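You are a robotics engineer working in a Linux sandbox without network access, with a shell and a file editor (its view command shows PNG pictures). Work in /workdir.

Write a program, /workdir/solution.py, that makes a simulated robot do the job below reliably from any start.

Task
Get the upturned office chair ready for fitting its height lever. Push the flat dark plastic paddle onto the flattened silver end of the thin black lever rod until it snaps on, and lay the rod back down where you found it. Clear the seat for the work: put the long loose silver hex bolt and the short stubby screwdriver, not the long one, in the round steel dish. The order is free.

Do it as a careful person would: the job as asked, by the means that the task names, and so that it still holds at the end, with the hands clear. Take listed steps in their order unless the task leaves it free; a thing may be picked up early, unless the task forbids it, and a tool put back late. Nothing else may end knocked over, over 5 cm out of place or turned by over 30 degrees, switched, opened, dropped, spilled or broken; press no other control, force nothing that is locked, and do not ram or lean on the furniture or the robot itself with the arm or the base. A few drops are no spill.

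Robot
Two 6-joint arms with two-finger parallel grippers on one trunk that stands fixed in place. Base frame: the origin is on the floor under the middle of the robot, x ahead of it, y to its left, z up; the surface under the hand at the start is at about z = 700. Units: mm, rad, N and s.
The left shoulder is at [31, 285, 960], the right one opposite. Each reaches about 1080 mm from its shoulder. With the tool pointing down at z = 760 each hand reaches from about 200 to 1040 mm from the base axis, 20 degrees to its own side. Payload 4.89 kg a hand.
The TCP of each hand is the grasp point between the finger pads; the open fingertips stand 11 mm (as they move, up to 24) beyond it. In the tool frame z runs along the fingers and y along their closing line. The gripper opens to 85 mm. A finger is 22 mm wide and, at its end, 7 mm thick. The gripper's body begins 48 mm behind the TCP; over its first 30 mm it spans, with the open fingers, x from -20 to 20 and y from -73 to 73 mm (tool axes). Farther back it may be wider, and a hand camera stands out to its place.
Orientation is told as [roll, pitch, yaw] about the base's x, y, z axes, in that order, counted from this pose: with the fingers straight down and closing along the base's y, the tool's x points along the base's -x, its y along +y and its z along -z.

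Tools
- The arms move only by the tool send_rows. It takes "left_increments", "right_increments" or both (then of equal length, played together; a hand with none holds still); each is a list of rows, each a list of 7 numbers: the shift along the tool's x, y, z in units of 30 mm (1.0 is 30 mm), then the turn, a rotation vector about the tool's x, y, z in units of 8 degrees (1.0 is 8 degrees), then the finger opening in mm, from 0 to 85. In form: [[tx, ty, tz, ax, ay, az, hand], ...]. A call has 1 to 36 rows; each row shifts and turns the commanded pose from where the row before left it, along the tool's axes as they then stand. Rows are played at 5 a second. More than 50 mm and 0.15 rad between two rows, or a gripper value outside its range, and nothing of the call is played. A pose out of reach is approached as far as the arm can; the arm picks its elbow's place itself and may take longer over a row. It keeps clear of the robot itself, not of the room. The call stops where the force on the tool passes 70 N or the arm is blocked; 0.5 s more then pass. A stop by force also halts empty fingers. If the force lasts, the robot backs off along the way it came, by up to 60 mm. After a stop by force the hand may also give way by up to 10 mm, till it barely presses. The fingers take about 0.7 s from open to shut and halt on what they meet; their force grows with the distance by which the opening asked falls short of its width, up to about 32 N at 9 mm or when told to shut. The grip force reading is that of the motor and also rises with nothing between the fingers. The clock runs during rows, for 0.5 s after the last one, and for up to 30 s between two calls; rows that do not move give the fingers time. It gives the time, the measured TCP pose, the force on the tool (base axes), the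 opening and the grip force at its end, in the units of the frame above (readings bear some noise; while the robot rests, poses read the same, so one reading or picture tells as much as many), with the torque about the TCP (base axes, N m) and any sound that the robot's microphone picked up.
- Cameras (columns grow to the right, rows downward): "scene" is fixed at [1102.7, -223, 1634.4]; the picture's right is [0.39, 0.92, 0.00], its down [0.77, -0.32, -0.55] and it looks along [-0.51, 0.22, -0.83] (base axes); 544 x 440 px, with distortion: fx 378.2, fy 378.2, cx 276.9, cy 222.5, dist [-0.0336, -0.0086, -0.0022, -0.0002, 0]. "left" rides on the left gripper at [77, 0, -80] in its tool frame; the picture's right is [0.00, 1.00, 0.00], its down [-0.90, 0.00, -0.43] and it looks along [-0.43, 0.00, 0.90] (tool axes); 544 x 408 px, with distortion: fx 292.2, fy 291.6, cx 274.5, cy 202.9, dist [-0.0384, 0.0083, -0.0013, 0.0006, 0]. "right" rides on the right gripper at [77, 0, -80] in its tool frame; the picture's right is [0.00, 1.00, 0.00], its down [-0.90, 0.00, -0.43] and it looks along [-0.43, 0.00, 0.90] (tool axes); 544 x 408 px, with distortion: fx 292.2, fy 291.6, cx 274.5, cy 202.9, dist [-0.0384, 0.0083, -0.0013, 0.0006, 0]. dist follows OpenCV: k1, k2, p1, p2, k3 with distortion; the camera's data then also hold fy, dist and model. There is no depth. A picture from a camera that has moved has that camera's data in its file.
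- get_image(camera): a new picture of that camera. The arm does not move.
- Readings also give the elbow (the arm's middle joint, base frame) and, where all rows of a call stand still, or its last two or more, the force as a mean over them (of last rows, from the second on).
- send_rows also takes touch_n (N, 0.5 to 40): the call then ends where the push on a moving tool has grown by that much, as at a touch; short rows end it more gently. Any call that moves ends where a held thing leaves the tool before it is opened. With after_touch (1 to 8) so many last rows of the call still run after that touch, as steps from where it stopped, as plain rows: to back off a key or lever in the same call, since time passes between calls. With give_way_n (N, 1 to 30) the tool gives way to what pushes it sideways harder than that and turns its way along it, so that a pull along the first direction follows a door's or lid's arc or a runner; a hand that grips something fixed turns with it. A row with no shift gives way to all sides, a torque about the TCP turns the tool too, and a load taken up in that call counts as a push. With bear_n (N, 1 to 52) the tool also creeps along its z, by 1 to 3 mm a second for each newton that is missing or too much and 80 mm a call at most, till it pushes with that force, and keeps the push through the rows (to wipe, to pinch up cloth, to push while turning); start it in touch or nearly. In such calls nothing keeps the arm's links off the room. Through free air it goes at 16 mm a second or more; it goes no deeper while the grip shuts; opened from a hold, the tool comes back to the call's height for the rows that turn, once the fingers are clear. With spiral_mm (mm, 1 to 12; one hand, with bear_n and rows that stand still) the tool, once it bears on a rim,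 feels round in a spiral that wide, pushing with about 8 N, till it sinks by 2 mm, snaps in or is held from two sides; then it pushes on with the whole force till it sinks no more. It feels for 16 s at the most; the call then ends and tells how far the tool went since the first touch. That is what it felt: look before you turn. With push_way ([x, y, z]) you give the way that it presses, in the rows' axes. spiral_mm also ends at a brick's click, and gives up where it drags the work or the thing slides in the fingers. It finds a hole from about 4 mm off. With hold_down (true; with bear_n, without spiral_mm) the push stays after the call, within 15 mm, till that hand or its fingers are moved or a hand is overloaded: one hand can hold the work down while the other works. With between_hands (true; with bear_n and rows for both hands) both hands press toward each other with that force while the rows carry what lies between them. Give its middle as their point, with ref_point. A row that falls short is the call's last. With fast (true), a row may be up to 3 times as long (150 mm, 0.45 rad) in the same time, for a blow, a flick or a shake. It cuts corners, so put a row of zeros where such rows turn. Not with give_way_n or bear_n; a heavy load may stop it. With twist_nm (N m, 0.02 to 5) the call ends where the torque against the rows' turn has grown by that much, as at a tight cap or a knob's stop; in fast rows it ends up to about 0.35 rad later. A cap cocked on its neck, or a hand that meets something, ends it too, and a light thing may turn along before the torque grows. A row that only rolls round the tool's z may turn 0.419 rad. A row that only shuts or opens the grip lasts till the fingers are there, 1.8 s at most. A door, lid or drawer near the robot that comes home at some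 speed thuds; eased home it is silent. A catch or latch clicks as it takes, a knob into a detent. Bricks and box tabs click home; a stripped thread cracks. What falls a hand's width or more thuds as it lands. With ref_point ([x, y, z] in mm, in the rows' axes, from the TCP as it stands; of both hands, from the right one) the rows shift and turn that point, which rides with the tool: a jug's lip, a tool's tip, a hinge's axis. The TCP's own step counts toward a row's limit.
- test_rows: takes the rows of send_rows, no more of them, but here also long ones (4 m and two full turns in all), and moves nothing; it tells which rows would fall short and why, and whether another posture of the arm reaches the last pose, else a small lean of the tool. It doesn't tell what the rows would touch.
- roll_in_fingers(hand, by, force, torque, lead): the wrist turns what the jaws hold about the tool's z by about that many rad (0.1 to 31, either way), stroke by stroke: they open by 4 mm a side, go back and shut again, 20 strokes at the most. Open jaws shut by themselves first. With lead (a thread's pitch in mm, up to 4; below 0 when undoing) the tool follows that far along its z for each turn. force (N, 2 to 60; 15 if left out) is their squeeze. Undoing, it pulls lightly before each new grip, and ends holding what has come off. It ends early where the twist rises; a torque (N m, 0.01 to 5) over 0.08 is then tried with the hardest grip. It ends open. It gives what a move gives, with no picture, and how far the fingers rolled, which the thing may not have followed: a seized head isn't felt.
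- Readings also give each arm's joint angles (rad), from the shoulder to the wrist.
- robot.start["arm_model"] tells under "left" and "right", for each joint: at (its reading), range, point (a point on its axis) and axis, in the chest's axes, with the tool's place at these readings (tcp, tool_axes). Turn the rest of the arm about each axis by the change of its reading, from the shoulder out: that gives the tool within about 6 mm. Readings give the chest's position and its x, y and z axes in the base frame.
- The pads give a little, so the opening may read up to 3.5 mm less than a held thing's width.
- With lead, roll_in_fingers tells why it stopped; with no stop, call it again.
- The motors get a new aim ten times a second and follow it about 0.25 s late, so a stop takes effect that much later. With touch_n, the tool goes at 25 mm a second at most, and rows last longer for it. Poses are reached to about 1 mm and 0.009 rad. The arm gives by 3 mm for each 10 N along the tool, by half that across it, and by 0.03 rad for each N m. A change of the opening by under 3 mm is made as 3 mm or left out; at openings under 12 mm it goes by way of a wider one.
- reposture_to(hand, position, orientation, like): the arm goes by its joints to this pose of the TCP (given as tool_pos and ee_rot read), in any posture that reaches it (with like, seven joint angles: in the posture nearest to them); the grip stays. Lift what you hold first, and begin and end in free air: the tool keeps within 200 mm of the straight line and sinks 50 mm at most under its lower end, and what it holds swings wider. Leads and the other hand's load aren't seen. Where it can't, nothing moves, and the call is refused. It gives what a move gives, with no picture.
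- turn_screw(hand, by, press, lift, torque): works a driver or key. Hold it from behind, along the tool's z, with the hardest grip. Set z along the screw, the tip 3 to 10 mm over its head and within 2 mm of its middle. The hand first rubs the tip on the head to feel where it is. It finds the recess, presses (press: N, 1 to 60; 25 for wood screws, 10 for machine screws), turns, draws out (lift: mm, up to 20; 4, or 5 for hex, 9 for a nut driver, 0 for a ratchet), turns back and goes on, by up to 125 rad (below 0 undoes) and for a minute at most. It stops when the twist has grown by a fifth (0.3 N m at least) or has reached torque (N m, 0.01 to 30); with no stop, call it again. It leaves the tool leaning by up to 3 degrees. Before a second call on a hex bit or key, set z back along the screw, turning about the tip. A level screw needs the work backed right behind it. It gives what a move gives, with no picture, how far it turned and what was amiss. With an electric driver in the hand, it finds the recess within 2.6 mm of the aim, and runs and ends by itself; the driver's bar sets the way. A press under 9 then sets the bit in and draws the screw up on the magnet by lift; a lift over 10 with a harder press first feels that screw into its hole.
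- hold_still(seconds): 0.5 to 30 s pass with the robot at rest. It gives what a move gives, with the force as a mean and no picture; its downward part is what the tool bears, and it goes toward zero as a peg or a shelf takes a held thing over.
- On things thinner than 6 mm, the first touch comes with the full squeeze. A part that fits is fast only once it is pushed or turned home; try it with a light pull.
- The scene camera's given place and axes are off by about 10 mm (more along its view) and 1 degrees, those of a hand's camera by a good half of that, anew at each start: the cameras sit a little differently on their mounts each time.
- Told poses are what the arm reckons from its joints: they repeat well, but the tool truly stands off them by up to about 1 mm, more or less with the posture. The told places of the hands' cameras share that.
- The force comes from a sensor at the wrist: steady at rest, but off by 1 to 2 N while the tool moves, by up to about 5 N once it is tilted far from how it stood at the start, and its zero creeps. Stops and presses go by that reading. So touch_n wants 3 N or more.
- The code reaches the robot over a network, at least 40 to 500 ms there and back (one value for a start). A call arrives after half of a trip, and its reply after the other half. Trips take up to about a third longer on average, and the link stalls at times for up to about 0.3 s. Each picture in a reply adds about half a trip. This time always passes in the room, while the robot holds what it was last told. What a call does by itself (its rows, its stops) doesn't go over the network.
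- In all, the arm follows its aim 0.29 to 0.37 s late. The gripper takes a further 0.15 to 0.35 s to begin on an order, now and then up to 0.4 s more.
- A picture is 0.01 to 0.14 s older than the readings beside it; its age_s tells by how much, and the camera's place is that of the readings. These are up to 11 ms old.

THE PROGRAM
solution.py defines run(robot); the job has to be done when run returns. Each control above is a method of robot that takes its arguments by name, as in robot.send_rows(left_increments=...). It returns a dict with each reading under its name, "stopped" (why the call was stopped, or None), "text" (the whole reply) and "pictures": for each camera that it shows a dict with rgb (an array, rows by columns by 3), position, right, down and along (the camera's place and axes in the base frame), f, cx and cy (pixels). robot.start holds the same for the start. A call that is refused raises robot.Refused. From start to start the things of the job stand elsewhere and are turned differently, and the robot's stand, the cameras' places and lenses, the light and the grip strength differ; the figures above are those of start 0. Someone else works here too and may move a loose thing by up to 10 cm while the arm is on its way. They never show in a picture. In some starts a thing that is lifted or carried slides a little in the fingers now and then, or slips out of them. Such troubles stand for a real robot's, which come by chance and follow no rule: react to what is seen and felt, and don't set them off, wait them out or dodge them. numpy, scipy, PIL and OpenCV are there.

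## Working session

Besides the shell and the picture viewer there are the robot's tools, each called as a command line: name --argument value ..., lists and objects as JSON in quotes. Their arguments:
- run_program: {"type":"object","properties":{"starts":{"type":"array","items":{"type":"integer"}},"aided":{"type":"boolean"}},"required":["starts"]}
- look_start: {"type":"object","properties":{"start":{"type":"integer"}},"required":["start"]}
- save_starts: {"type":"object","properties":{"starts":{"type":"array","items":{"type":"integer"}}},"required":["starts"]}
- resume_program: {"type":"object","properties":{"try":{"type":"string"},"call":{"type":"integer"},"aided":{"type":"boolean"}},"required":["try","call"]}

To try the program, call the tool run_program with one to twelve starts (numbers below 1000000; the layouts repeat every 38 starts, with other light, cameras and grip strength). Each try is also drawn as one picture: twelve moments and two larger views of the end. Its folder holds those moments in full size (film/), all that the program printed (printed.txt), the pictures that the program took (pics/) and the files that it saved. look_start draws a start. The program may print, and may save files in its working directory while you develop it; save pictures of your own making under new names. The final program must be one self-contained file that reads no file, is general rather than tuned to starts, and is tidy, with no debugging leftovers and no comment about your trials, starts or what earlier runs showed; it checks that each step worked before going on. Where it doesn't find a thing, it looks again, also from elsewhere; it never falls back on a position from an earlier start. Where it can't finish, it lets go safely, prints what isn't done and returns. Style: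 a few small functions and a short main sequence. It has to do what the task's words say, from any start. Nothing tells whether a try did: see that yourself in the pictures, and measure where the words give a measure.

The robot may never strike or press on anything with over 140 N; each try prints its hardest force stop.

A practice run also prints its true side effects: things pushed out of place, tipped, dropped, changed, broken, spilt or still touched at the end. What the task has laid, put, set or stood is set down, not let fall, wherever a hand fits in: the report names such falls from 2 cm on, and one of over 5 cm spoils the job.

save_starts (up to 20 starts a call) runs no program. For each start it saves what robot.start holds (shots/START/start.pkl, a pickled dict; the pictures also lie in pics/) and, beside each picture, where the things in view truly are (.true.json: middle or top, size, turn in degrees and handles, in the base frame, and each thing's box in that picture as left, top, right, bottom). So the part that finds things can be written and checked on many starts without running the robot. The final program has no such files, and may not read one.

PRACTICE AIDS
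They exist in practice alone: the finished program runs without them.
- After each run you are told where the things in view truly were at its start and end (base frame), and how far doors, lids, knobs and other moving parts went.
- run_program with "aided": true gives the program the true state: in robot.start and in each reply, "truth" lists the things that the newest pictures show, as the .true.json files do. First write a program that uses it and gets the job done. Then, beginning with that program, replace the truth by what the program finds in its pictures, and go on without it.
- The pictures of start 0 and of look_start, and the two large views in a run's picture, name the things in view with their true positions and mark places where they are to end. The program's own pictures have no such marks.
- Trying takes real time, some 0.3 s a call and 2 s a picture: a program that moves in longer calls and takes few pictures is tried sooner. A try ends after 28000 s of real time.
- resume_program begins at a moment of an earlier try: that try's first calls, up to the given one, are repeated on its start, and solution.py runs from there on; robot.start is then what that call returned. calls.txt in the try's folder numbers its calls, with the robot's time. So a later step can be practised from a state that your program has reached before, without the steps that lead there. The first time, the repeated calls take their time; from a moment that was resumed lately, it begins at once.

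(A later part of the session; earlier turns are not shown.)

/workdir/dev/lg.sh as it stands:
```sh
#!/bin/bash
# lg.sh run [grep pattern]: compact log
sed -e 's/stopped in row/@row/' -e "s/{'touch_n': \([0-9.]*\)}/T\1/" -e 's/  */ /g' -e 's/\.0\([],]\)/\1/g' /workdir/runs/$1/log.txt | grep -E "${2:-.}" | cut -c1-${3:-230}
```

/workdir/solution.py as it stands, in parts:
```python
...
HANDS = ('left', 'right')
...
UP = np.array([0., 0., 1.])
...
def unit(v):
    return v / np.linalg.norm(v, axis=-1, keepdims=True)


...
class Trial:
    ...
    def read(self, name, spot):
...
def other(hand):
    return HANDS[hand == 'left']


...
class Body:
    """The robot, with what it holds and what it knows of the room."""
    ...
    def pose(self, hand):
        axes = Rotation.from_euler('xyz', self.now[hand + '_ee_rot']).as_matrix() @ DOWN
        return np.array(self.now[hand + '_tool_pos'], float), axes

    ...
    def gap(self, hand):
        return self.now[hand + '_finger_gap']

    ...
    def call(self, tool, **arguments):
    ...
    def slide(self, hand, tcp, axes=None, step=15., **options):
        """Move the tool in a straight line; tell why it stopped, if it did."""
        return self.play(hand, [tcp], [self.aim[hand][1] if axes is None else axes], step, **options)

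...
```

```bash
cd /workdir && grep -l inhand runs/*/log.txt | tail -20; for f in $(grep -l inhand runs/0[12]*/log.txt | tail -24); do r=$(basename $(dirname $f)); dev/lg.sh $r '.' 150 | awk '/PUSH/{f=1} f{print} /^pushed/{f=0}' | grep -E 'inhand|33r' | sed -e 's/.*33r T4.0.*@row/ row/' -e 's/(.* hand).*//' | tr '\n' ' ' | cut -c1-330 | sed "s/^/$r /"; echo; done
```

```text
runs/017_start54/log.txt
runs/017_start56/log.txt
runs/017_start67/log.txt
runs/019_start50/log.txt
runs/019_start53/log.txt
runs/019_start65/log.txt
runs/019_start68/log.txt
runs/019_start76/log.txt
runs/019_start81/log.txt
runs/020_start1/log.txt
runs/020_start12/log.txt
runs/020_start3/log.txt
runs/020_start9/log.txt
runs/022_start106/log.txt
runs/022_start108/log.txt
runs/023_start106/log.txt
runs/024_start108/log.txt
runs/025_start106/log.txt
runs/030_start140/log.txt
runs/038_start140/log.txt
014_start56  inhand rod [ 0.3 0. -0.6] dyaw 0.1 tilt 90  inhand paddle [ 0.7 -0.1 -7.8] dyaw 0.1 tilt 87  row 8   inhand rod [ 2.1 -0.1 -0.2] dyaw -0.2 tilt 90  inhand paddle [ 3.1 -0.2 0.2] dyaw 1.7 tilt 90  row 30  

014_start64  inhand paddle [ 1.4 1. -1.5] dyaw 0.4 tilt 90  inhand rod [1.3 0. 0.2] dyaw 0.0 tilt 90  row 30  

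014_start67  inhand rod [ 0.9 -0.6 -2.2] dyaw -0.0 tilt 90  inhand paddle [-0.1 -0.7 -1.5] dyaw -0.1 tilt 90  row 17  

017_start43  inhand rod [0.1 0. 0.1] dyaw 0.1 tilt 91  inhand paddle [-0.8 -0.5 -0.9] dyaw -0.1 tilt 90  row 17  

017_start47  inhand paddle [ 1.5 -0.1 -5. ] dyaw 0.3 tilt 89  inhand rod [ 1.2 0.2 -1. ] dyaw -0.3 tilt 88  row 8   inhand paddle [ 2.1 -0.1 0.1] dyaw -1.7 tilt 90  inhand rod [ 1. 0.1 -1.7] dyaw 0.5 tilt 90  row 15  

017_start53  inhand rod [ 2.2 -0.4 -4.2] dyaw 0.2 tilt 89  inhand paddle [-0.5 -0.4 -0.1] dyaw 0.0 tilt 90  row 32  

017_start54  inhand rod [3.1 1. 0.2] dyaw 0.1 tilt 90  inhand paddle [2.3 0.2 0.6] dyaw 0.4 tilt 90  row 17  

017_start56  inhand rod [ 3. 0.3 -1.5] dyaw -0.6 tilt 87  inhand paddle [ 2.3 -0.2 1.7] dyaw 0.3 tilt 90  row 30  

017_start67  inhand rod [ 0.8 -0.3 1.5] dyaw 0.2 tilt 90  inhand paddle [ 0.3 -0.6 -3.3] dyaw -0.3 tilt 90  row 30  

019_start50  inhand rod [ 0.3 -0.1 -1.2] dyaw -0.4 tilt 90  inhand paddle [ 1. -0.9 -1.1] dyaw -0.2 tilt 90  row 15  

019_start53  inhand rod [ 0.4 -0.4 -0. ] dyaw 0.4 tilt 90  inhand paddle [0.7 0.3 0.1] dyaw -0.4 tilt 90  row 31  

019_start65  inhand rod [ 3.2 0.3 -1.1] dyaw 0.3 tilt 90  inhand paddle [1.1 1.5 0.5] dyaw 0.2 tilt 90  row 32  

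019_start68  inhand rod [ 1.5 0.1 -0.2] dyaw 0.6 tilt 90  inhand paddle [0.4 0.3 0.7] dyaw 0.6 tilt 90  row 16  

019_start76  inhand rod [ 2. -0.1 -0. ] dyaw -0.2 tilt 89  inhand paddle [ 1.5 -0.1 -0.8] dyaw -0.3 tilt 90  row 30  

019_start81  inhand rod [ 1.1 0.3 -0. ] dyaw 0.4 tilt 91  inhand paddle [-1.5 -0.2 0.1] dyaw 0.3 tilt 90  row 16  

020_start1  inhand rod [ 1. 0.7 -2.1] dyaw -0.9 tilt 87  inhand paddle [-0. 0.5 -1. ] dyaw 0.3 tilt 90  inhand paddle [-0.3 0.3 -0.5] dyaw 0.2 tilt 90  inhand rod [1.7 0.1 0.4] dyaw -0.0 tilt 90  inhand paddle [-0.5 -0.3 -1.1] dyaw -0.8 tilt 90  row 30   inhand rod [0.6 0.4 1.7] dyaw -0.2 tilt 88  inhand paddle [-0.4 0.2 4.7] dyaw 0.1 tilt

020_start12  inhand rod [-1.4 -0.6 -0.3] dyaw 0.3 tilt 90  inhand paddle [-1.2 -0. 1.1] dyaw 0.0 tilt 90  row 29   inhand rod [-0.5 -0.2 -0.5] dyaw 0.2 tilt 90  inhand paddle [-2. 0. -0.2] dyaw -0.2 tilt 90  inhand paddle [-1.5 0. 0. ] dyaw -0.3 tilt 90  inhand rod [ 0.7 -0. -0.2] dyaw -0.1 tilt 90  inhand paddle [ 2.7 -0.3 0.5] dyaw -0.1 t

020_start3  inhand rod [ 1.1 0.4 -1. ] dyaw 0.1 tilt 90  inhand paddle [ 1.7 -1. -0.4] dyaw 0.0 tilt 90  row 30   inhand rod [ 0.7 0.1 -0.2] dyaw -0.0 tilt 90  inhand paddle [-0.5 0.2 -0.2] dyaw 0.0 tilt 90  inhand rod [ 0.2 -0.5 -0.2] dyaw -0.3 tilt 91  inhand paddle [-9.1 -0.4 -2.7] dyaw 0.0 tilt 94  inhand rod [ 0.2 0.1 -0.5] dyaw -0.2 

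020_start9  inhand rod [-0.4 0. -0.8] dyaw 0.1 tilt 90  inhand paddle [-1.5 -0.2 0.3] dyaw -0.8 tilt 90  inhand paddle [-1.1 -0.3 -0.2] dyaw -0.6 tilt 90  inhand paddle [ 0.3 0.7 -0.1] dyaw -0.7 tilt 90  inhand rod [-1.3 -0. 1. ] dyaw -0.3 tilt 90  row 30   inhand paddle [1. 0.2 3.6] dyaw 0.1 tilt 89  inhand rod [0.6 0.4 0.5] dyaw 0.0 tilt

022_start106  inhand rod [ 1.6 0.3 -0.8] dyaw 0.4 tilt 90  inhand paddle [ 0. -0.7 -1.4] dyaw -0.7 tilt 90  row 17  

022_start108  inhand rod [ 0.4 -0.4 0.3] dyaw -0.3 tilt 90  inhand paddle [ 0.7 -0.7 -2. ] dyaw 0.2 tilt 90  row 8  

023_start106  inhand rod [2.1 0.3 0.6] dyaw 0.4 tilt 91  inhand paddle [-0.8 0.1 0.9] dyaw -0.7 tilt 90  row 18  

024_start108  inhand rod [ 3.2 -0.4 -0.5] dyaw -0.1 tilt 90  inhand paddle [ 1.2 -0.1 -0.9] dyaw -0.9 tilt 90  row 30  

025_start106  inhand rod [ 0. 0.7 -0.4] dyaw 0.2 tilt 90  inhand paddle [-2.3 -0.5 -0.2] dyaw -0.4 tilt 90  row 17  
```

```bash
cd /workdir && dev/lg.sh 041_start173 '.' 330 | awk '/#133 t320/{f=1} f{print} /#163 PICK/{exit}' | cut -c1-330
```

```text
 #133 t320 right 10r {'bear_n': 25, 'spiral_mm': 4} [ 592.8 -123.1 768.9] F [-1.3 -0.5 -1.4] gap 46.1 30.4 the right tool went since the first touch: [33.1, 13.9, 4.1] heard: snap @row 10 (left hand): the held thing left the tool
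pushed True
 #134 t320 right 1r [ 591.9 -123.6 768.3] F [-0.4 -0.3 -1.9] gap 46.1 30.5 
 #135 t321 right 1r [ 590.5 -123.8 769. ] F [-0.3 -0.2 -1.6] gap 46.1 30.8 
 #136 t322 right 1r [ 589.7 -124.8 768.1] F [-0.2 0.1 -1.6] gap 46.1 29.5 
 #137 t323 right 1r [ 588.1 -124.7 768.5] F [-0.2 0. -1.5] gap 46.1 30.1 
 #138 t324 right 1r [ 587.1 -125.2 768.5] F [ 0.7 0.3 -1.5] gap 46.1 29.9 
 #139 t325 right 1r [ 585.5 -125.2 767.9] F [ 0.4 -0.1 -1.8] gap 46.1 30.8 
 #140 t326 right 1r [ 584.8 -126. 768.6] F [ 0.7 -0.3 -1.3] gap 46.1 30.3 
 #141 t327 right 1r [ 584. -126.5 767.8] F [ 0.4 0.3 -1.7] gap 46.1 30.4 
 #142 t328 right 1r [ 582.3 -126.4 768.5] F [-0.1 0. -1.6] gap 46.1 30.5 
 #143 t329 right 1r [ 581.4 -127.2 768.2] F [-0.2 0. -1.6] gap 46.1 30.5 
 #144 t330 right 1r [ 580. -127.4 768.4] F [ 0.3 0.3 -1.5] gap 46.1 30.3 
 #145 t331 right 1r [ 579.1 -128.2 768.1] F [ 0.1 0.4 -1.3] gap 46.1 29.9 
fast False
PRINT Trouble: the paddle did not go on.
#145 RECOVER
 #151 t347 right 4r [ 596.6 -184.5 745.3] F [-0.4 1. -1.2] gap 46.1 30.1 
#151 SET [ 597.3 -184.3 723.3]
 #152 t348 right 2r T6.0 [ 597.1 -184.3 737.8] F [-0.2 0.3 1.2] gap 46.1 30.3 
 #153 t351 right 25r T4.0 [ 597.3 -184.5 723.9] F [0.1 0.4 0.7] gap 46.1 30.7 @row 13 (right hand): TOUCH
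 #154 t352 right 1r [ 596.6 -184.9 725.1] F [-0.1 0.2 0.5] gap 46.1 30.2 
 #159 sight rod r130 (734.9,-135.7,700 y19.5 s0.90) 
 #161 sight rod r130 (734.5,-136.2,700 y19.3 s0.94) 
 #163 sight paddle r130 (610.2,-178.8,700 y17.8 s0.66) 
plan left [-137.6 115.3 45. -19.8] depth 43.07413182168135
#163 PICK rod left tilt0 roll0 sk0 (-20, 7.2, 8, 30, 0, 0.0) hv90 c9
```

```bash
cd /workdir && cat dev/only_bolt.py; grep -n "" runs/041_start175/calls.txt | sed -n '100,112p' | cut -c1-200; dev/lg.sh 041_start175 '#10[3-7] ' 200
```

```text
def run(robot):
    body = Body(robot)
    body.room.chair = Place(1040.3, -244, 770, -29.8)
    body.mount = {'left': np.array([-4.86872, 1.7112, -0.59004, 0.01166, -0.01556, -0.00419]), 'right': np.array([-1.23926, -3.06476, -9.8396, -0.00163, -0.0134, -0.00165])}
    bench = np.array([[828.0, 332.0], [668.0, 316.0], [492.0, 156.0], [428.0, 76.0], [285.0, -104.0], [285.0, -128.0], [292.0, -172.0], [365.0, -472.0], [437.0, -704.0], [501.0, -720.0], [661.0, -728.0], [717.0, -728.0], [1104.0, -476.0], [1145.0, -430.0], [1193.0, -349.0], [1245.0, -255.0], [1288.0, -163.0], [1299.0, -119.0], [1270.0, -67.0], [916.0, 292.0], [844.0, 332.0]])
    body.room.mark_out(np.c_[bench, 0 * bench[:, 0] + 700], [arm.base for arm in body.arms.values()])
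    body.room.things['dish'] = Place(764, 322, 700, 0)
    body.room.things['bolt'] = Place(927, 47, 700, 0)
    body.room.things['lever'] = Place(464.6, -5, 700, -45)
    body.found['rod'] = body.room.things['lever']
    for _ in range(5):
        if attempt(body, into_dish, 'bolt') is None:
            break
100:100 231.9 s send_rows
101:101 235.4 s send_rows
102:102 237.9 s send_rows
103:103 240.3 s send_rows
104:104 241.8 s send_rows
105:105 244.7 s send_rows
106:106 246.2 s send_rows
107:107 250.2 s send_rows
108:108 251.1 s send_rows
109:109 268.6 s send_rows
110:110 269.6 s send_rows
111:111 286.5 s send_rows
112:112 287.6 s send_rows
 #103 t240 right 3r [ 575.3 -198.2 722.7] F [0.4 0.3 1.1] gap 45.9 30.3 
 #104 t242 right 4r [ 575.2 -198.3 742.7] F [0.3 0.3 0.1] gap 45.9 30.6 
 #105 t245 right 9r [486.5 -83.6 761.1] F [0.2 0.3 0.1] gap 45.9 31.2 
#105 PUSH (563.6,-83.8,745 y-0.1 s0.00)
 #106 t246 right 3r T6.0 [503. -83.5 760.2] F [-0.1 0.2 0.4] gap 45.9 30.4 
 #107 t250 right 33r T4.0 [527.6 -83.8 759.9] F [-0.2 0.1 0.3] gap 45.9 30.7 @row 16 (right hand): TOUCH
```

```bash
cd /workdir && cp solution.py /tmp/solution_041.py && cat > dev/probe.py <<'E'

def run(robot):
    np.set_printoptions(precision=1, suppress=True, linewidth=200)
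    body = Body(robot)
    body.opening = {h: 0. for h in HANDS}
    hand = min(HANDS, key=lambda h: -body.gap(h))
    tcp0, axes = body.pose(hand)
    y = axes[:, 1]; way = np.cross(y, UP); way = unit(way * np.sign(way @ (body.pose(other(hand))[0] - tcp0)))
    R = np.c_[way, np.cross(UP, way), UP]
    origin = tcp0 + 8 * way
    for cam in HANDS:
        from PIL import Image
        Image.fromarray(robot.get_image(camera=cam)['pictures'][cam]['rgb']).save(f'probe_{cam}.png')
    def F():
        r = body.call('hold_still', seconds=0.5)
        return np.array(r[hand + '_force']) @ R, np.array(r[other(hand) + '_force']) @ R
    print('zero', *F())
    for dy, dz in [(0, 0), (0, 1), (0, -1), (0, 2), (0, -2), (0, 3), (0, -3), (1, 0), (-1, 0), (2, 0), (-2, 0), (3, 0), (-3, 0), (0, 0)]:
        body.slide(hand, origin + R @ [8, 0, 0], axes, step=6., touch_n=6.)
        body.slide(hand, origin + R @ [8, dy, dz], axes)
        f0 = F()
        stop = body.slide(hand, origin + R @ [28, dy, dz], axes, step=1.5, touch_n=4.)
        at = (body.pose(hand)[0] - origin) @ R
        print(dy, dz, 'at8', f0[0], 'stop' if stop else 'free', at, *F())
        body.slide(hand, origin + R @ [8, dy, dz], axes, step=4.)
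E
cat src/*.py dev/probe.py > solution.py
```

```text
(no output)
```

resume_program --try "041_start175" --call 106

```text
start 175: the program ran to its end; ended at 375 s after 87 calls; force stops 0; side effects: height lever was pushed out of place; lever paddle is still touched; height lever is still touched; picture: runs/042_start175/film.png
truly, at the start (base frame, mm): height lever rod middle [536.0, -24.0, 708.0], turned -90.0 degrees; hex bolt middle [1011.0, 223.0, 779.0], turned -143.0 degrees; steel parts dish middle [600.0, 232.0, 721.0], turned -66.0 degrees; stubby screwdriver middle [988.0, 18.0, 786.0], turned 84.0 degrees; castor middle [843.0, 290.0, 1229.0], turned -90.0 degrees; lever paddle middle [591.0, -200.0, 707.0], turned -90.0 degrees; third castor wheel middle [843.0, 287.0, 1245.0], turned to -0.0 degrees (shut 0.0, open 360.0); sponge middle [745.0, -310.0, 716.0]; worn castor middle [941.0, -24.0, 1229.0], turned -90.0 degrees; worn castor wheel middle [941.0, -27.0, 1245.0], turned to -0.0 degrees (shut 0.0, open 360.0)
truly, at the end (base frame, mm): height lever rod middle [713.0, -84.0, 744.0], turned -90.0 degrees; hex bolt middle [618.0, 236.0, 723.0], turned -103.0 degrees; steel parts dish middle [600.0, 232.0, 721.0], turned -66.0 degrees; stubby screwdriver middle [587.0, 224.0, 730.0], turned 107.0 degrees; lever paddle middle [534.0, -85.0, 745.0], turned -91.0 degrees; sponge middle [745.0, -310.0, 716.0]; cross-head screwdriver middle [1003.0, -194.0, 711.0], turned -22.0 degrees; tool drawer middle [617.0, 164.0, 591.0], slid to 0.0 (shut 0.0, open 330.0); parts drawer middle [617.0, -370.0, 591.0], slid to 0.0 (shut 0.0, open 330.0); near right plate screw middle [1060.0, 103.0, 767.0], turned -75.0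 degrees
truly, parts that move: third castor wheel turns from 0 (shut) to 360 (open) degrees: -0 at the start, -0 to -0 on the way, -0 at the end; worn castor wheel turns from 0 (shut) to 360 (open) degrees: -0 at the start, -0 to -0 on the way, -0 at the end; tool drawer slides from 0 (shut) to 330 (open) mm: 0 at the start, 0 to 0 on the way, 0 at the end; lever keeper screw turns from 0 (shut) to 1080 (open) degrees: 0 at the start, 0 to 0 on the way, 0 at the end; keeper tab washer turns from 0 (shut) to 180 (open) degrees: -0 at the start, -0 to -0 on the way, -0 at the end; parts drawer slides from 0 (shut) to 330 (open) mm: 0 at the start, 0 to 0 on the way, 0 at the end; tilt tension knob turns from 0 (shut) to 2160 (open) degrees: 720 at the start, 720 to 720 on the way, 720 at the end; gas lift socket turns from 0 (shut) to 12 (open) degrees: -0 at the start, -0 to -0 on the way, -0 at the end
zero [-0.1  0.1  0.6] [ 1.4  0.2 -1.7]
0 0 at8 [0.1 0.4 0.3] stop [16.6 -0.2 -0.3] [ 0.4  0.4 -0.1] [ 1.7  0.1 -1.4]
0 1 at8 [ 0.2  0.4 -0.2] free [27.1  0.4  1.6] [0.1 0.4 0.2] [ 1.4 -0.5 -1.8]
0 -1 at8 [0.3 0.5 1.1] stop [18.   0.2 -0.6] [-0.5  0.1  0.5] [ 1.3 -0.2 -1.7]
0 2 at8 [ 0.2  0.3 -0.6] stop [19.4 -0.4  1.9] [-0.4  0.4 -0.4] [ 1.6  0.1 -1.3]
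0 -2 at8 [0.3 0.5 1.3] stop [20.3  0.5 -1.3] [-0.5  0.8  0.2] [ 1.6  0.2 -1.9]
0 3 at8 [ 0.1  0.4 -0.5] stop [21.8 -0.1  2.4] [-0.4  0.6  0.1] [ 1.5 -0.2 -1.5]
0 -3 at8 [-0.8 -0.   1.3] stop [23.1 -0.  -2.9] [-0.3  0.3  0.5] [ 1.7 -0.6 -1.7]
1 0 at8 [0.3 0.5 0.3] free [27.6  1.  -0.3] [-0.3  0.5  0.8] [ 1.2 -0.4 -1.7]
-1 0 at8 [0.4 0.6 0.2] stop [24.8 -0.9 -0.4] [-0.2  0.7  0.6] [ 1.  -0.4 -1.9]
2 0 at8 [0.4 0.4 0.3] free [26.8  1.9  0.2] [-0.4  1.   0.3] [ 0.9  0.2 -1.8]
-2 0 at8 [-0.   0.6  0.2] free [25.8 -2.4 -0.1] [-3.5  0.9  0.9] [ 3.6 -0.4 -2.4]
3 0 at8 [-0.1  0.4  0.5] free [25.6  3.2  0.6] [-3.  -0.   0.2] [ 3.6  0.2 -2. ]
-3 0 at8 [-0.   0.8  0.2] stop [26.1 -3.  -0.3] [-0.4  0.5  0.4] [ 1.1 -0.3 -1.4]
0 0 at8 [0.5 0.6 0.3] free [26.7 -0.1  0.3] [-2.8  0.3  0.4] [ 3.2  0.2 -1.8]
```

```bash
cd /workdir && cat runs/042_start175/printed.txt
```

```text
zero [-0.1  0.1  0.6] [ 1.4  0.2 -1.7]
0 0 at8 [0.1 0.4 0.3] stop [16.6 -0.2 -0.3] [ 0.4  0.4 -0.1] [ 1.7  0.1 -1.4]
0 1 at8 [ 0.2  0.4 -0.2] free [27.1  0.4  1.6] [0.1 0.4 0.2] [ 1.4 -0.5 -1.8]
0 -1 at8 [0.3 0.5 1.1] stop [18.   0.2 -0.6] [-0.5  0.1  0.5] [ 1.3 -0.2 -1.7]
0 2 at8 [ 0.2  0.3 -0.6] stop [19.4 -0.4  1.9] [-0.4  0.4 -0.4] [ 1.6  0.1 -1.3]
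0 -2 at8 [0.3 0.5 1.3] stop [20.3  0.5 -1.3] [-0.5  0.8  0.2] [ 1.6  0.2 -1.9]
0 3 at8 [ 0.1  0.4 -0.5] stop [21.8 -0.1  2.4] [-0.4  0.6  0.1] [ 1.5 -0.2 -1.5]
0 -3 at8 [-0.8 -0.   1.3] stop [23.1 -0.  -2.9] [-0.3  0.3  0.5] [ 1.7 -0.6 -1.7]
1 0 at8 [0.3 0.5 0.3] free [27.6  1.  -0.3] [-0.3  0.5  0.8] [ 1.2 -0.4 -1.7]
-1 0 at8 [0.4 0.6 0.2] stop [24.8 -0.9 -0.4] [-0.2  0.7  0.6] [ 1.  -0.4 -1.9]
2 0 at8 [0.4 0.4 0.3] free [26.8  1.9  0.2] [-0.4  1.   0.3] [ 0.9  0.2 -1.8]
-2 0 at8 [-0.   0.6  0.2] free [25.8 -2.4 -0.1] [-3.5  0.9  0.9] [ 3.6 -0.4 -2.4]
3 0 at8 [-0.1  0.4  0.5] free [25.6  3.2  0.6] [-3.  -0.   0.2] [ 3.6  0.2 -2. ]
-3 0 at8 [-0.   0.8  0.2] stop [26.1 -3.  -0.3] [-0.4  0.5  0.4] [ 1.1 -0.3 -1.4]
0 0 at8 [0.5 0.6 0.3] free [26.7 -0.1  0.3] [-2.8  0.3  0.4] [ 3.2  0.2 -1.8]
```

```bash
cd /workdir && python3 - <<'E'
s=open('dev/probe.py').read()
head=s[:s.index("    for dy, dz in [")]
open('dev/probe_head.py','w').write(head)
open('dev/probe2.py','w').write(head+'''    print('other', body.pose(other(hand))[0], np.degrees(body.now[other(hand) + '_ee_rot']), 'own', tcp0, np.degrees(body.now[hand + '_ee_rot']))
    def steps(dy, dz, depths):
        for d in depths:
            body.slide(hand, origin + R @ [d, dy, dz], axes, step=2.)
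            print(dy, dz, d, (body.pose(hand)[0] - origin) @ R, np.array(body.now[hand + '_force']) @ R, np.array(body.now[other(hand) + '_force']) @ R, (body.pose(other(hand))[0] - origin) @ R, body.gap(other(hand)), 'snap' * ('snap' in body.now['text']))
    steps(-1.5, 0, [8, 12, 14, 15, 16, 17, 18, 19, 20, 21, 22, 23, 24, 22, 20, 18, 16, 12])
    steps(1.3, 0, [12, 20, 30, 38, 42, 44, 46, 48, 50, 52, 54, 56, 58, 60, 56, 52])
''')
E
cat src/*.py dev/probe2.py > solution.py
```

```text
(no output)
```

resume_program --try "041_start175" --call 106

```text
start 175: the program ran to its end; ended at 287 s after 37 calls; force stops 0; side effects: height lever was pushed out of place; lever paddle is still touched; height lever is still touched; picture: runs/043_start175/film.png
truly, at the start (base frame, mm): height lever rod middle [536.0, -24.0, 708.0], turned -90.0 degrees; hex bolt middle [1011.0, 223.0, 779.0], turned -143.0 degrees; steel parts dish middle [600.0, 232.0, 721.0], turned -66.0 degrees; stubby screwdriver middle [988.0, 18.0, 786.0], turned 84.0 degrees; castor middle [843.0, 290.0, 1229.0], turned -90.0 degrees; lever paddle middle [591.0, -200.0, 707.0], turned -90.0 degrees; third castor wheel middle [843.0, 287.0, 1245.0], turned to -0.0 degrees (shut 0.0, open 360.0); sponge middle [745.0, -310.0, 716.0]; worn castor middle [941.0, -24.0, 1229.0], turned -90.0 degrees; worn castor wheel middle [941.0, -27.0, 1245.0], turned to -0.0 degrees (shut 0.0, open 360.0)
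truly, at the end (base frame, mm): height lever rod middle [716.0, -85.0, 745.0], turned -90.0 degrees; hex bolt middle [618.0, 236.0, 723.0], turned -103.0 degrees; steel parts dish middle [600.0, 232.0, 721.0], turned -66.0 degrees; stubby screwdriver middle [587.0, 224.0, 730.0], turned 107.0 degrees; lever paddle middle [583.0, -84.0, 744.0], turned -90.0 degrees; sponge middle [745.0, -310.0, 716.0]; cross-head screwdriver middle [1003.0, -194.0, 711.0], turned -22.0 degrees; near right plate screw middle [1060.0, 103.0, 767.0], turned -75.0 degrees
truly, parts that move: third castor wheel turns from 0 (shut) to 360 (open) degrees: -0 at the start, -0 to -0 on the way, -0 at the end; worn castor wheel turns from 0 (shut) to 360 (open) degrees: -0 at the start, -0 to -0 on the way, -0 at the end; tool drawer slides from 0 (shut) to 330 (open) mm: 0 at the start, 0 to 0 on the way, 0 at the end; parts drawer slides from 0 (shut) to 330 (open) mm: 0 at the start, 0 to 0 on the way, 0 at the end
 -1.7  0.1] [-2.9  0.1  0.1] [ 3.9  0.3 -1.7] [172.9   1.4   5. ] 8.2 
-1.5 0 18 [17.2 -1.9 -0.2] [-5.3  0.8  1.1] [ 6.   0.1 -2.2] [173.4   1.3   5. ] 8.2 
-1.5 0 19 [17.5 -2.   0.3] [-6.7  1.   0.5] [ 7.7  0.1 -2. ] [174.    1.3   5.1] 8.2 
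-1.5 0 20 [18.  -1.9  0.5] [-8.   0.6  0.4] [ 9.6 -0.1 -2.3] [174.5   1.3   5.4] 8.2 
-1.5 0 21 [18.4 -1.8 -0.2] [-9.2  1.1  0.9] [10.7 -0.6 -2.3] [175.1   1.4   5.5] 8.2 
-1.5 0 22 [21.  -1.2 -0.1] [-14.9   0.9   1.1] [16.2 -0.8 -2.8] [177.    1.7   6. ] 8.2 
-1.5 0 23 [21.4 -1.3  0. ] [-15.3   1.1   1.2] [16.5 -1.1 -2.5] [177.3   1.7   6.1] 8.2 
-1.5 0 24 [22.1 -1.2 -0.2] [-17.    1.2   1.4] [18.1 -1.  -2.8] [178.    1.6   6.3] 8.2 
-1.5 0 22 [21.  -1.  -0.1] [-14.1   0.7   1. ] [15.3 -0.5 -2.8] [177.    1.6   6.1] 8.2 
-1.5 0 20 [19.7 -1.2 -0.1] [-12.5   0.8   0.9] [14.1 -0.7 -2.2] [175.8   1.8   5.9] 8.2 
-1.5 0 18 [18.7 -1.1 -0.1] [-9.7  0.8  0.7] [11.1 -0.7 -2.1] [175.    1.5   5.6] 8.2 
-1.5 0 16 [17.3 -1.5  0.1] [-7.1  1.1  0.1] [ 8.2 -1.3 -1.9] [173.9   1.4   5.4] 8.2 
-1.5 0 12 [15.3 -2.1  0.5] [-0.9  0.3  0.1] [ 2.5 -0.5 -1.8] [172.    1.3   5. ] 8.2 
1.3 0 12 [12.5  1.3  0.5] [0.2 0.  0.3] [ 1.  -0.4 -1.7] [171.8   1.3   4.8] 8.2 
1.3 0 20 [20.   2.1 -0.1] [0.2 0.1 0.4] [ 1.3 -0.5 -2.2] [171.8   1.3   4.7] 8.2 
1.3 0 30 [30.4  1.7 -0.4] [-0.3  0.3  0.2] [ 1.2 -0.3 -1.7] [171.8   1.3   4.8] 8.2 
1.3 0 38 [38.4  1.5 -0.7] [-0.   0.4  0.1] [ 1.3 -0.4 -1.9] [171.8   1.3   4.8] 8.2 
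1.3 0 42 [41.6  1.6 -0.7] [-2.8  0.1  0.9] [ 3.8 -0.1 -2.5] [172.5   1.1   4.6] 8.2 
1.3 0 44 [42.5  1.8 -0.3] [-5.7  0.6  1. ] [ 6.5 -0.7 -2. ] [173.7   1.6   5.1] 8.2 
1.3 0 46 [43.8  1.6 -0.5] [-8.9  0.7  1.6] [ 9.9 -0.  -2.6] [174.5   1.4   5.5] 8.2 
1.3 0 48 [44.6  1.8 -0.6] [-11.4   0.5   1.7] [12.3  0.  -2.8] [175.5   1.9   5.6] 8.2 
1.3 0 50 [48.4  1.7 -0.6] [-16.6   0.7   0.9] [18.3 -0.3 -2.7] [178.2   1.9   6.4] 8.2 
1.3 0 52 [49.9  2.1 -0.5] [-17.8   1.5   1.6] [19.1 -0.8 -3.5] [178.4   1.7   6.4] 8.2 snap
1.3 0 54 [50.8  1.8 -0.5] [-20.    1.7   2.3] [21.2 -1.1 -4. ] [178.7   1.9   6.5] 8.2 
1.3 0 56 [55.4  1.  -0.5] [-20.3   2.6   1.3] [20.8 -2.1 -3.1] [178.8   1.6   7. ] 8.2 
1.3 0 58 [57.8  1.7 -0.4] [-20.3   2.3   0.9] [21.1 -1.5 -2.3] [179.3   1.6   7.2] 8.2 
1.3 0 60 [60.1  1.5 -0.5] [-20.6   1.8   0.7] [21.1 -1.3 -2.7] [179.3   1.7   7.2] 8.2 
1.3 0 56 [57.9  1.3 -0.2] [-14.1   2.1  -0.2] [15.4 -1.8 -1.5] [177.3   1.4   6.8] 8.2 
1.3 0 52 [55.8  1.1 -0.6] [-8.6  2.2 -1.2] [10.3 -1.5 -0.8] [175.2   1.1   6.8] 8.2
```

```bash
cd /workdir && head -8 runs/043_start175/printed.txt; dev/lg.sh 041_start175 '.' 200 | awk '/#88 PICK rod/{f=1} f{print} /#105 PUSH/{exit}'; ls runs/041_start175 runs/041_start175/pics | head -30
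```

```text
zero [0.3 0.4 0.6] [ 1.4  0.1 -1.6]
other [682.5 -84.  765.4] [  0.2 -22.4 179.6] own [502.9 -83.6 760.4] [ 0.3  0.3 -0.5]
-1.5 0 8 [ 8.8 -1.8  0.2] [-0.2  0.4  0.3] [ 1.5  0.1 -1.7] [171.6   1.2   5. ] 8.2 
-1.5 0 12 [13.  -2.1  0.2] [-0.2  0.2  0.4] [ 1.1  0.  -1.7] [171.6   1.2   5.1] 8.2 
-1.5 0 14 [14.8 -1.4  0.2] [0.2 0.3 0.1] [ 1.  -0.1 -1.8] [171.6   1.2   5. ] 8.2 
-1.5 0 15 [15.7 -2.1  0. ] [-1.5  0.3  0.2] [ 2.2 -0.1 -1.7] [172.2   1.1   5. ] 8.2 
-1.5 0 16 [16.1 -1.9  0.5] [-2.5  0.3 -0.5] [ 3.  -0.1 -1.1] [172.6   1.1   5.3] 8.2 
-1.5 0 17 [16.3 -1.7  0.1] [-2.9  0.1  0.1] [ 3.9  0.3 -1.7] [172.9   1.4   5. ] 8.2 
#88 PICK rod left tilt20 roll0 sk0 (-20, 7.2, 8, 30, 0, 0.0) hv90 c20
 #91 still rod True 
 #95 t222 left 3r [515.8 -23.6 727.8] F [ 1.2 -0.8 -0.4] gap 8.2 30.6 
 #96 t223 left 4r [515.6 -23.5 747.8] F [ 0.9 -0.1 -2.3] gap 8.2 30.6 
 #97 t226 left 9r [682.5 -83.8 765.8] F [ 1.4 -0.1 -1.5] gap 8.2 30.3 
#97 PICK paddle right tilt0 roll0 sk0 (-12, 7, 46, 66, 0, 0.0) hv90 c2
 #99 still paddle True 
 #103 t240 right 3r [ 575.3 -198.2 722.7] F [0.4 0.3 1.1] gap 45.9 30.3 
 #104 t242 right 4r [ 575.2 -198.3 742.7] F [0.3 0.3 0.1] gap 45.9 30.6 
 #105 t245 right 9r [486.5 -83.6 761.1] F [0.2 0.3 0.1] gap 45.9 31.2 
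#105 PUSH (563.6,-83.8,745 y-0.1 s0.00)
runs/041_start175:
calls.txt
film
film.png
hull.pkl
log.txt
pics
printed.txt
solution.py
views.pkl

runs/041_start175/pics:
000_left.json
000_left.png
000_right.json
000_right.png
000_scene.json
000_scene.png
003_left.json
003_left.png
004_right.json
004_right.png
008_left.json
008_left.png
011_left.json
011_left.png
013_left.json
013_left.png
016_left.json
016_left.png
```

```bash
cd /workdir && cat dev/probe_head.py > dev/probe3.py && cat >> dev/probe3.py <<'E'
    z = F()
    out = []
    body.slide(hand, origin + R @ [8, 0, 0], axes, step=6.)
    body.slide(hand, origin + R @ [8, -2.5, 0], axes, step=6.)
    for d in range(14, 40, 2):
        at = origin + R @ [d, -2.5, 0]
        body.aim[hand] = (origin + R @ [d - 2 if d > 14 else 8, -2.5, 0], axes)
        body.slide(hand, at, axes, step=2.)
        out.append(round(float((np.array(body.now[other(hand) + '_force']) @ R - z[1])[0]), 1))
    print('grip', body.now[other(hand) + '_grip_force'], body.now[hand + '_grip_force'], 'pitch', np.degrees(body.now[other(hand) + '_ee_rot'][1]).round(), np.degrees(body.now[hand + '_ee_rot'][1]).round(), out)
E
cat src/*.py dev/probe3.py > solution.py; for s in 040_start159 040_start106 041_start171 041_start179 041_start176; do dev/lg.sh $s 'PUSH' | head -1; done
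```

```text
#103 PUSH (562.7,-85.4,745 y-0.8 s0.00)
#104 PUSH (614.6,-84.2,745 y-0.3 s0.00)
#105 PUSH (514.4,-135.3,745 y-0.2 s0.00)
#102 PUSH (564.8,-83.9,745 y-0.4 s0.00)
#103 PUSH (564.9,-185.7,745 y44.8 s0.00)
```

resume_program --try "040_start159" --call 104

```text
start 159: the program ran to its end; ended at 279 s after 19 calls; force stops 0; side effects: height lever was pushed out of place; lever paddle is still touched; height lever is still touched; picture: runs/044_start159/film.png
truly, at the start (base frame, mm): height lever rod middle [536.0, -24.0, 708.0], turned -90.0 degrees; hex bolt middle [936.0, 385.0, 779.0], turned 109.0 degrees; steel parts dish middle [677.0, 182.0, 721.0], turned 117.0 degrees; stubby screwdriver middle [979.0, 107.0, 786.0], turned 120.0 degrees; lever paddle middle [591.0, -200.0, 707.0], turned -90.0 degrees; castor middle [843.0, 290.0, 1229.0], turned -90.0 degrees; third castor wheel middle [843.0, 287.0, 1245.0], turned to -0.0 degrees (shut 0.0, open 360.0); sponge middle [745.0, -310.0, 716.0]; worn castor middle [941.0, -24.0, 1229.0], turned -90.0 degrees
truly, at the end (base frame, mm): height lever rod middle [716.0, -87.0, 747.0], turned -91.0 degrees; hex bolt middle [697.0, 192.0, 723.0], turned 90.0 degrees; steel parts dish middle [677.0, 182.0, 721.0], turned 117.0 degrees; stubby screwdriver middle [665.0, 193.0, 730.0], turned 61.0 degrees; lever paddle middle [557.0, -88.0, 744.0], turned -90.0 degrees; sponge middle [745.0, -310.0, 716.0]; cross-head screwdriver middle [1003.0, -194.0, 711.0], turned -22.0 degrees; tool drawer middle [617.0, 164.0, 591.0], slid to 0.0 (shut 0.0, open 330.0); near right plate screw middle [1060.0, 103.0, 767.0], turned -75.0 degrees
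truly, parts that move: third castor wheel turns from 0 (shut) to 360 (open) degrees: -0 at the start, -0 to -0 on the way, -0 at the end; tool drawer slides from 0 (shut) to 330 (open) mm: 0 at the start, 0 to 0 on the way, 0 at the end; lever keeper screw turns from 0 (shut) to 1080 (open) degrees: 0 at the start, 0 to 0 on the way, 0 at the end; worn castor wheel turns from 0 (shut) to 360 (open) degrees: -0 at the start, -0 to -0 on the way, -0 at the end; parts drawer slides from 0 (shut) to 330 (open) mm: 0 at the start, 0 to 0 on the way, 0 at the end; tilt tension knob turns from 0 (shut) to 2160 (open) degrees: 720 at the start, 720 to 720 on the way, 720 at the end; gas lift socket turns from 0 (shut) to 12 (open) degrees: -0 at the start, -0 to -0 on the way, -0 at the end; gas lift column slides from 0 (shut) to 100 (open) mm: 69.2 at the start, 69.2 to 69.4 on the way, 69.4 at the end
zero [ 0.3 -0.6  0.4] [-0.   0.3 -2. ]
grip 24.9 25.2 pitch -21.0 1.0 [-0.4, -0.3, 2.6, 4.9, 8.8, 10.5, 14.0, 15.9, 17.7, 18.6, 18.7, 18.9, 18.7]
```

resume_program --try "041_start179" --call 103

```text
start 179: the program ran to its end; ended at 288 s after 19 calls; force stops 0; side effects: height lever was pushed out of place; lever paddle is still touched; height lever is still touched; picture: runs/045_start179/film.png
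truly, at the start (base frame, mm): height lever rod middle [536.0, -24.0, 708.0], turned -90.0 degrees; hex bolt middle [1035.0, 21.0, 779.0], turned -64.0 degrees; steel parts dish middle [529.0, 95.0, 721.0], turned -99.0 degrees; stubby screwdriver middle [994.0, 174.0, 786.0], turned 106.0 degrees; castor middle [843.0, 290.0, 1229.0], turned -90.0 degrees; third castor wheel middle [843.0, 287.0, 1245.0], turned to -0.0 degrees (shut 0.0, open 360.0); lever paddle middle [591.0, -200.0, 707.0], turned -90.0 degrees; sponge middle [745.0, -310.0, 716.0]; worn castor middle [941.0, -24.0, 1229.0], turned -90.0 degrees; worn castor wheel middle [941.0, -27.0, 1245.0], turned to -0.0 degrees (shut 0.0, open 360.0); near left plate screw middle [1007.0, 296.0, 767.0], turned -75.0 degrees
truly, at the end (base frame, mm): height lever rod middle [716.0, -84.0, 751.0], turned -90.0 degrees; hex bolt middle [543.0, 84.0, 723.0], turned -92.0 degrees; steel parts dish middle [529.0, 95.0, 721.0], turned -99.0 degrees; stubby screwdriver middle [517.0, 105.0, 730.0], turned 61.0 degrees; lever paddle middle [556.0, -86.0, 740.0], turned -90.0 degrees; sponge middle [745.0, -310.0, 716.0]; cross-head screwdriver middle [1003.0, -194.0, 711.0], turned -22.0 degrees; near right plate screw middle [1060.0, 103.0, 767.0], turned -75.0 degrees
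truly, parts that move: third castor wheel turns from 0 (shut) to 360 (open) degrees: -0 at the start, -0 to -0 on the way, -0 at the end; worn castor wheel turns from 0 (shut) to 360 (open) degrees: -0 at the start, -0 to -0 on the way, 0 at the end; tilt tension knob turns from 0 (shut) to 2160 (open) degrees: 720 at the start, 720 to 720 on the way, 720 at the end; gas lift socket turns from 0 (shut) to 12 (open) degrees: -0 at the start, -0 to -0 on the way, -0 at the end; gas lift column slides from 0 (shut) to 100 (open) mm: 69.2 at the start, 69.2 to 69.4 on the way, 69.4 at the end; lever keeper screw turns from 0 (shut) to 1080 (open) degrees: 0 at the start, 0 to 0 on the way, 0 at the end; keeper tab washer turns from 0 (shut) to 180 (open) degrees: -0 at the start, -0 to -0 on the way, -0 at the end; five-star base turns from 0 (shut) to 360 (open) degrees: -0 at the start, -0 to -0 on the way, -0 at the end
zero [-1.2 -0.6 -0.6] [-0.4  0.4  0.1]
grip 23.7 24.2 pitch -1.0 -19.0 [0.1, 2.3, 4.8, 8.2, 9.7, 13.0, 16.2, 18.1, 19.4, 21.4, 22.8, 23.4, 24.0]
```

resume_program --try "041_start171" --call 106

```text
start 171: the program ran to its end; ended at 276 s after 19 calls; force stops 0; side effects: height lever was pushed out of place; lever paddle is still touched; height lever is still touched; picture: runs/046_start171/film.png
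truly, at the start (base frame, mm): height lever rod middle [486.0, -74.0, 708.0], turned -90.0 degrees; hex bolt middle [872.0, 286.0, 779.0], turned -152.0 degrees; steel parts dish middle [525.0, 156.0, 721.0], turned -23.0 degrees; stubby screwdriver middle [971.0, 19.0, 786.0], turned -69.0 degrees; castor middle [793.0, 240.0, 1229.0], turned -90.0 degrees; third castor wheel middle [793.0, 237.0, 1245.0], turned to -0.0 degrees (shut 0.0, open 360.0); worn castor middle [891.0, -74.0, 1229.0], turned -90.0 degrees; worn castor wheel middle [891.0, -77.0, 1245.0], turned to -0.0 degrees (shut 0.0, open 360.0); lever paddle middle [541.0, -250.0, 707.0], turned -90.0 degrees; sponge middle [695.0, -360.0, 716.0]
truly, at the end (base frame, mm): height lever rod middle [665.0, -136.0, 748.0], turned -91.0 degrees; lever paddle middle [505.0, -136.0, 743.0], turned -89.0 degrees; sponge middle [695.0, -360.0, 716.0]; cross-head screwdriver middle [953.0, -244.0, 711.0], turned -22.0 degrees; tool drawer middle [567.0, 114.0, 591.0], slid to 0.0 (shut 0.0, open 330.0); near right plate screw middle [1010.0, 53.0, 767.0], turned -75.0 degrees
truly, parts that move: third castor wheel turns from 0 (shut) to 360 (open) degrees: -0 at the start, -0 to -0 on the way, -0 at the end; worn castor wheel turns from 0 (shut) to 360 (open) degrees: -0 at the start, -0 to -0 on the way, -0 at the end; keeper tab washer turns from 0 (shut) to 180 (open) degrees: -0 at the start, -0 to -0 on the way, -0 at the end; tilt tension knob turns from 0 (shut) to 2160 (open) degrees: 720 at the start, 720 to 720 on the way, 720 at the end; gas lift socket turns from 0 (shut) to 12 (open) degrees: -0 at the start, -0 to -0 on the way, -0 at the end; gas lift column slides from 0 (shut)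 to 100 (open) mm: 69.2 at the start, 69.2 to 69.4 on the way, 69.4 at the end; five-star base turns from 0 (shut) to 360 (open) degrees: -0 at the start, -0 to -0 on the way, -0 at the end; tool drawer slides from 0 (shut) to 330 (open) mm: 0 at the start, 0 to 0 on the way, 0 at the end
zero [-0.1 -0.1 -0.6] [ 0.  -0.6  0.8]
grip 33.0 32.6 pitch 31.0 1.0 [-0.3, -0.2, 2.2, 5.8, 7.9, 10.2, 13.1, 15.2, 17.3, 20.4, 22.9, 24.9, 24.7]
```

```bash
cd /workdir && tail -n 1 runs/04[456]_*/printed.txt
```

```text
==> runs/044_start159/printed.txt <==
grip 24.9 25.2 pitch -21.0 1.0 [-0.4, -0.3, 2.6, 4.9, 8.8, 10.5, 14.0, 15.9, 17.7, 18.6, 18.7, 18.9, 18.7]

==> runs/045_start179/printed.txt <==
grip 23.7 24.2 pitch -1.0 -19.0 [0.1, 2.3, 4.8, 8.2, 9.7, 13.0, 16.2, 18.1, 19.4, 21.4, 22.8, 23.4, 24.0]

==> runs/046_start171/printed.txt <==
grip 33.0 32.6 pitch 31.0 1.0 [-0.3, -0.2, 2.2, 5.8, 7.9, 10.2, 13.1, 15.2, 17.3, 20.4, 22.9, 24.9, 24.7]
```

```bash
cd /workdir && cat dev/probe_head.py > dev/probe4.py && cat >> dev/probe4.py <<'E'
    o = other(hand)
    rest = body.pose(o)[0]
    def lead():
        return (body.pose(hand)[0] - origin - (body.pose(o)[0] - rest)) @ R
    def to(want, **k):
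        return body.slide(hand, body.aim[hand][0] + R @ (np.array(want, float) - lead()), **k)
    out = []
    for dz in (-9, -7, -5, -4, -3, -2, -1, 1, 2, 3, 4, 5, 7, 9):
        to([-6, lead()[1], lead()[2]], step=6.)
        to([-6, 0, dz])
        stop = to([10, 0, dz], step=1.5, touch_n=4.)
        out.append(f'{dz}:{"X" if stop else "."}{lead()}F{(np.array(body.now[hand + "_force"]) @ R)[2]:.1f}')
    print(*out)
    to([-6, lead()[1], lead()[2]], step=6.); to([-6, 0, 0]); to([9, 0, 0], step=3.)
    out = []
    for dy in (-3, -2.5, -2, -1.5, -1, -.5, 0, .5, 1, 1.5, 2, 2.5, 3):
        to([9, lead()[1], lead()[2]], step=6.)
        to([9, dy, 0])
        stop = to([23, dy, 0], step=1.5, touch_n=4.)
        out.append(f'{dy}:{"X" if stop else "."}{lead()}')
    print(*out)
E
cat src/*.py dev/probe4.py > solution.py
```

```text
(no output)
```

resume_program --try "041_start179" --call 103

```text
start 179: the program ran to its end; ended at 427 s after 87 calls; force stops 0; side effects: height lever was pushed out of place; lever paddle is still touched; height lever is still touched; picture: runs/047_start179/film.png
truly, at the start (base frame, mm): height lever rod middle [536.0, -24.0, 708.0], turned -90.0 degrees; hex bolt middle [1035.0, 21.0, 779.0], turned -64.0 degrees; steel parts dish middle [529.0, 95.0, 721.0], turned -99.0 degrees; stubby screwdriver middle [994.0, 174.0, 786.0], turned 106.0 degrees; castor middle [843.0, 290.0, 1229.0], turned -90.0 degrees; third castor wheel middle [843.0, 287.0, 1245.0], turned to -0.0 degrees (shut 0.0, open 360.0); lever paddle middle [591.0, -200.0, 707.0], turned -90.0 degrees; sponge middle [745.0, -310.0, 716.0]; worn castor middle [941.0, -24.0, 1229.0], turned -90.0 degrees; worn castor wheel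 middle [941.0, -27.0, 1245.0], turned to -0.0 degrees (shut 0.0, open 360.0); near left plate screw middle [1007.0, 296.0, 767.0], turned -75.0 degrees
truly, at the end (base frame, mm): height lever rod middle [703.0, -85.0, 743.0], turned -91.0 degrees; hex bolt middle [543.0, 84.0, 723.0], turned -92.0 degrees; steel parts dish middle [529.0, 95.0, 721.0], turned -99.0 degrees; stubby screwdriver middle [517.0, 105.0, 730.0], turned 61.0 degrees; lever paddle middle [553.0, -82.0, 743.0], turned -90.0 degrees; sponge middle [745.0, -310.0, 716.0]; cross-head screwdriver middle [1003.0, -194.0, 711.0], turned -22.0 degrees; near right plate screw middle [1060.0, 103.0, 767.0], turned -75.0 degrees
truly, parts that move: third castor wheel turns from 0 (shut) to 360 (open) degrees: -0 at the start, -0 to -0 on the way, -0 at the end; worn castor wheel turns from 0 (shut) to 360 (open) degrees: -0 at the start, -0 to -0 on the way, -0 at the end; tool drawer slides from 0 (shut) to 330 (open) mm: 0 at the start, 0 to 0 on the way, 0 at the end; parts drawer slides from 0 (shut) to 330 (open) mm: 0 at the start, 0 to 0 on the way, 0 at the end
zero [-1.7 -0.3 -0.9] [-0.3  0.5 -0.2]
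-9:.[ 9.8  0.3 -9.2]F-0.3 -7:.[10.5 -0.4 -7.1]F-0.6 -5:.[10.6 -0.6 -5.9]F-0.6 -4:.[ 9.6 -0.6 -3.7]F-0.9 -3:.[10.  -0.1 -3.3]F-0.8 -2:.[10.1 -0.3 -3. ]F-0.7 -1:.[ 9.3  0.3 -0.6]F-1.3 1:.[10.2 -0.3  0.7]F-0.6 2:.[10.3 -1.1  1.5]F-1.6 3:.[ 9.8 -1.1  2.6]F-1.0 4:.[ 9.7 -0.7  4.1]F-2.5 5:.[ 9.5 -0.6  4.8]F-1.6 7:.[9.9 0.6 5.8]F-2.0 9:X[0.8 0.4 8.7]F-0.1
-3:.[23.  -2.9  0.2] -2.5:.[23.  -3.5 -0.5] -2:.[22.8 -2.  -0.1] -1.5:.[22.6 -1.6 -0.8] -1:.[23.  -0.5 -0.8] -0.5:.[23.3 -0.2 -0.6] 0:.[23.3 -0.2  0.8] 0.5:.[23.1  1.1 -1.1] 1:.[22.3  0.6  0.2] 1.5:.[22.7  1.6 -0.7] 2:.[22.5  1.7  0.1] 2.5:.[23.2  2.1 -0.1] 3:.[23.8  2.4  0.4]
```

```bash
cd /workdir && cat runs/047_*/printed.txt | sed 's/ \(-\?[0-9.]*:\)/\n\1/g'
```

```text
zero [-1.7 -0.3 -0.9] [-0.3  0.5 -0.2]
-9:.[ 9.8  0.3 -9.2]F-0.3
-7:.[10.5 -0.4 -7.1]F-0.6
-5:.[10.6 -0.6 -5.9]F-0.6
-4:.[ 9.6 -0.6 -3.7]F-0.9
-3:.[10.  -0.1 -3.3]F-0.8
-2:.[10.1 -0.3 -3. ]F-0.7
-1:.[ 9.3  0.3 -0.6]F-1.3
1:.[10.2 -0.3  0.7]F-0.6
2:.[10.3 -1.1  1.5]F-1.6
3:.[ 9.8 -1.1  2.6]F-1.0
4:.[ 9.7 -0.7  4.1]F-2.5
5:.[ 9.5 -0.6  4.8]F-1.6
7:.[9.9 0.6 5.8]F-2.0
9:X[0.8 0.4 8.7]F-0.1
-3:.[23.  -2.9  0.2]
-2.5:.[23.  -3.5 -0.5]
-2:.[22.8 -2.  -0.1]
-1.5:.[22.6 -1.6 -0.8]
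-1:.[23.  -0.5 -0.8]
-0.5:.[23.3 -0.2 -0.6]
0:.[23.3 -0.2  0.8]
0.5:.[23.1  1.1 -1.1]
1:.[22.3  0.6  0.2]
1.5:.[22.7  1.6 -0.7]
2:.[22.5  1.7  0.1]
2.5:.[23.2  2.1 -0.1]
3:.[23.8  2.4  0.4]
```

```bash
cd /workdir && cat dev/probe_head.py > dev/probe4.py && cat >> dev/probe4.py <<'E'
    o = other(hand)
    rest = body.pose(o)[0]
    def lead():
        return (body.pose(hand)[0] - origin - (body.pose(o)[0] - rest)) @ R
    def to(want, **k):
        return body.slide(hand, body.aim[hand][0] + R @ (np.array(want, float) - lead()), **k)
    to([9, 0, 0], step=3.)
    out = []
    for dy in (0, .5, -.5, 1, -1, 1.5, -1.5, 2, -2, 2.5, -2.5, 3, -3):
        to([9, lead()[1], lead()[2]], step=6.)
        to([9, dy, 0])
        stop = to([22, dy, 0], step=1.5, touch_n=4.)
        out.append(f'{dy}:{"X" if stop else "."}{lead()}')
    print(*out)
    out = []
    for dz in (1, -1, 2, -2, 3, -3, 4, -4, 5, -5, 6, -6, 0):
        to([-6, lead()[1], lead()[2]], step=6.)
        to([-6, 0, dz])
        stop = to([22, 0, dz], step=1.5, touch_n=4.)
        out.append(f'{dz}:{"X" if stop else "."}{lead()}F{(np.array(body.now[hand + "_force"]) @ R)[2]:.1f}')
    print(*out)
E
cat src/*.py dev/probe4.py > solution.py
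```

```text
(no output)
```

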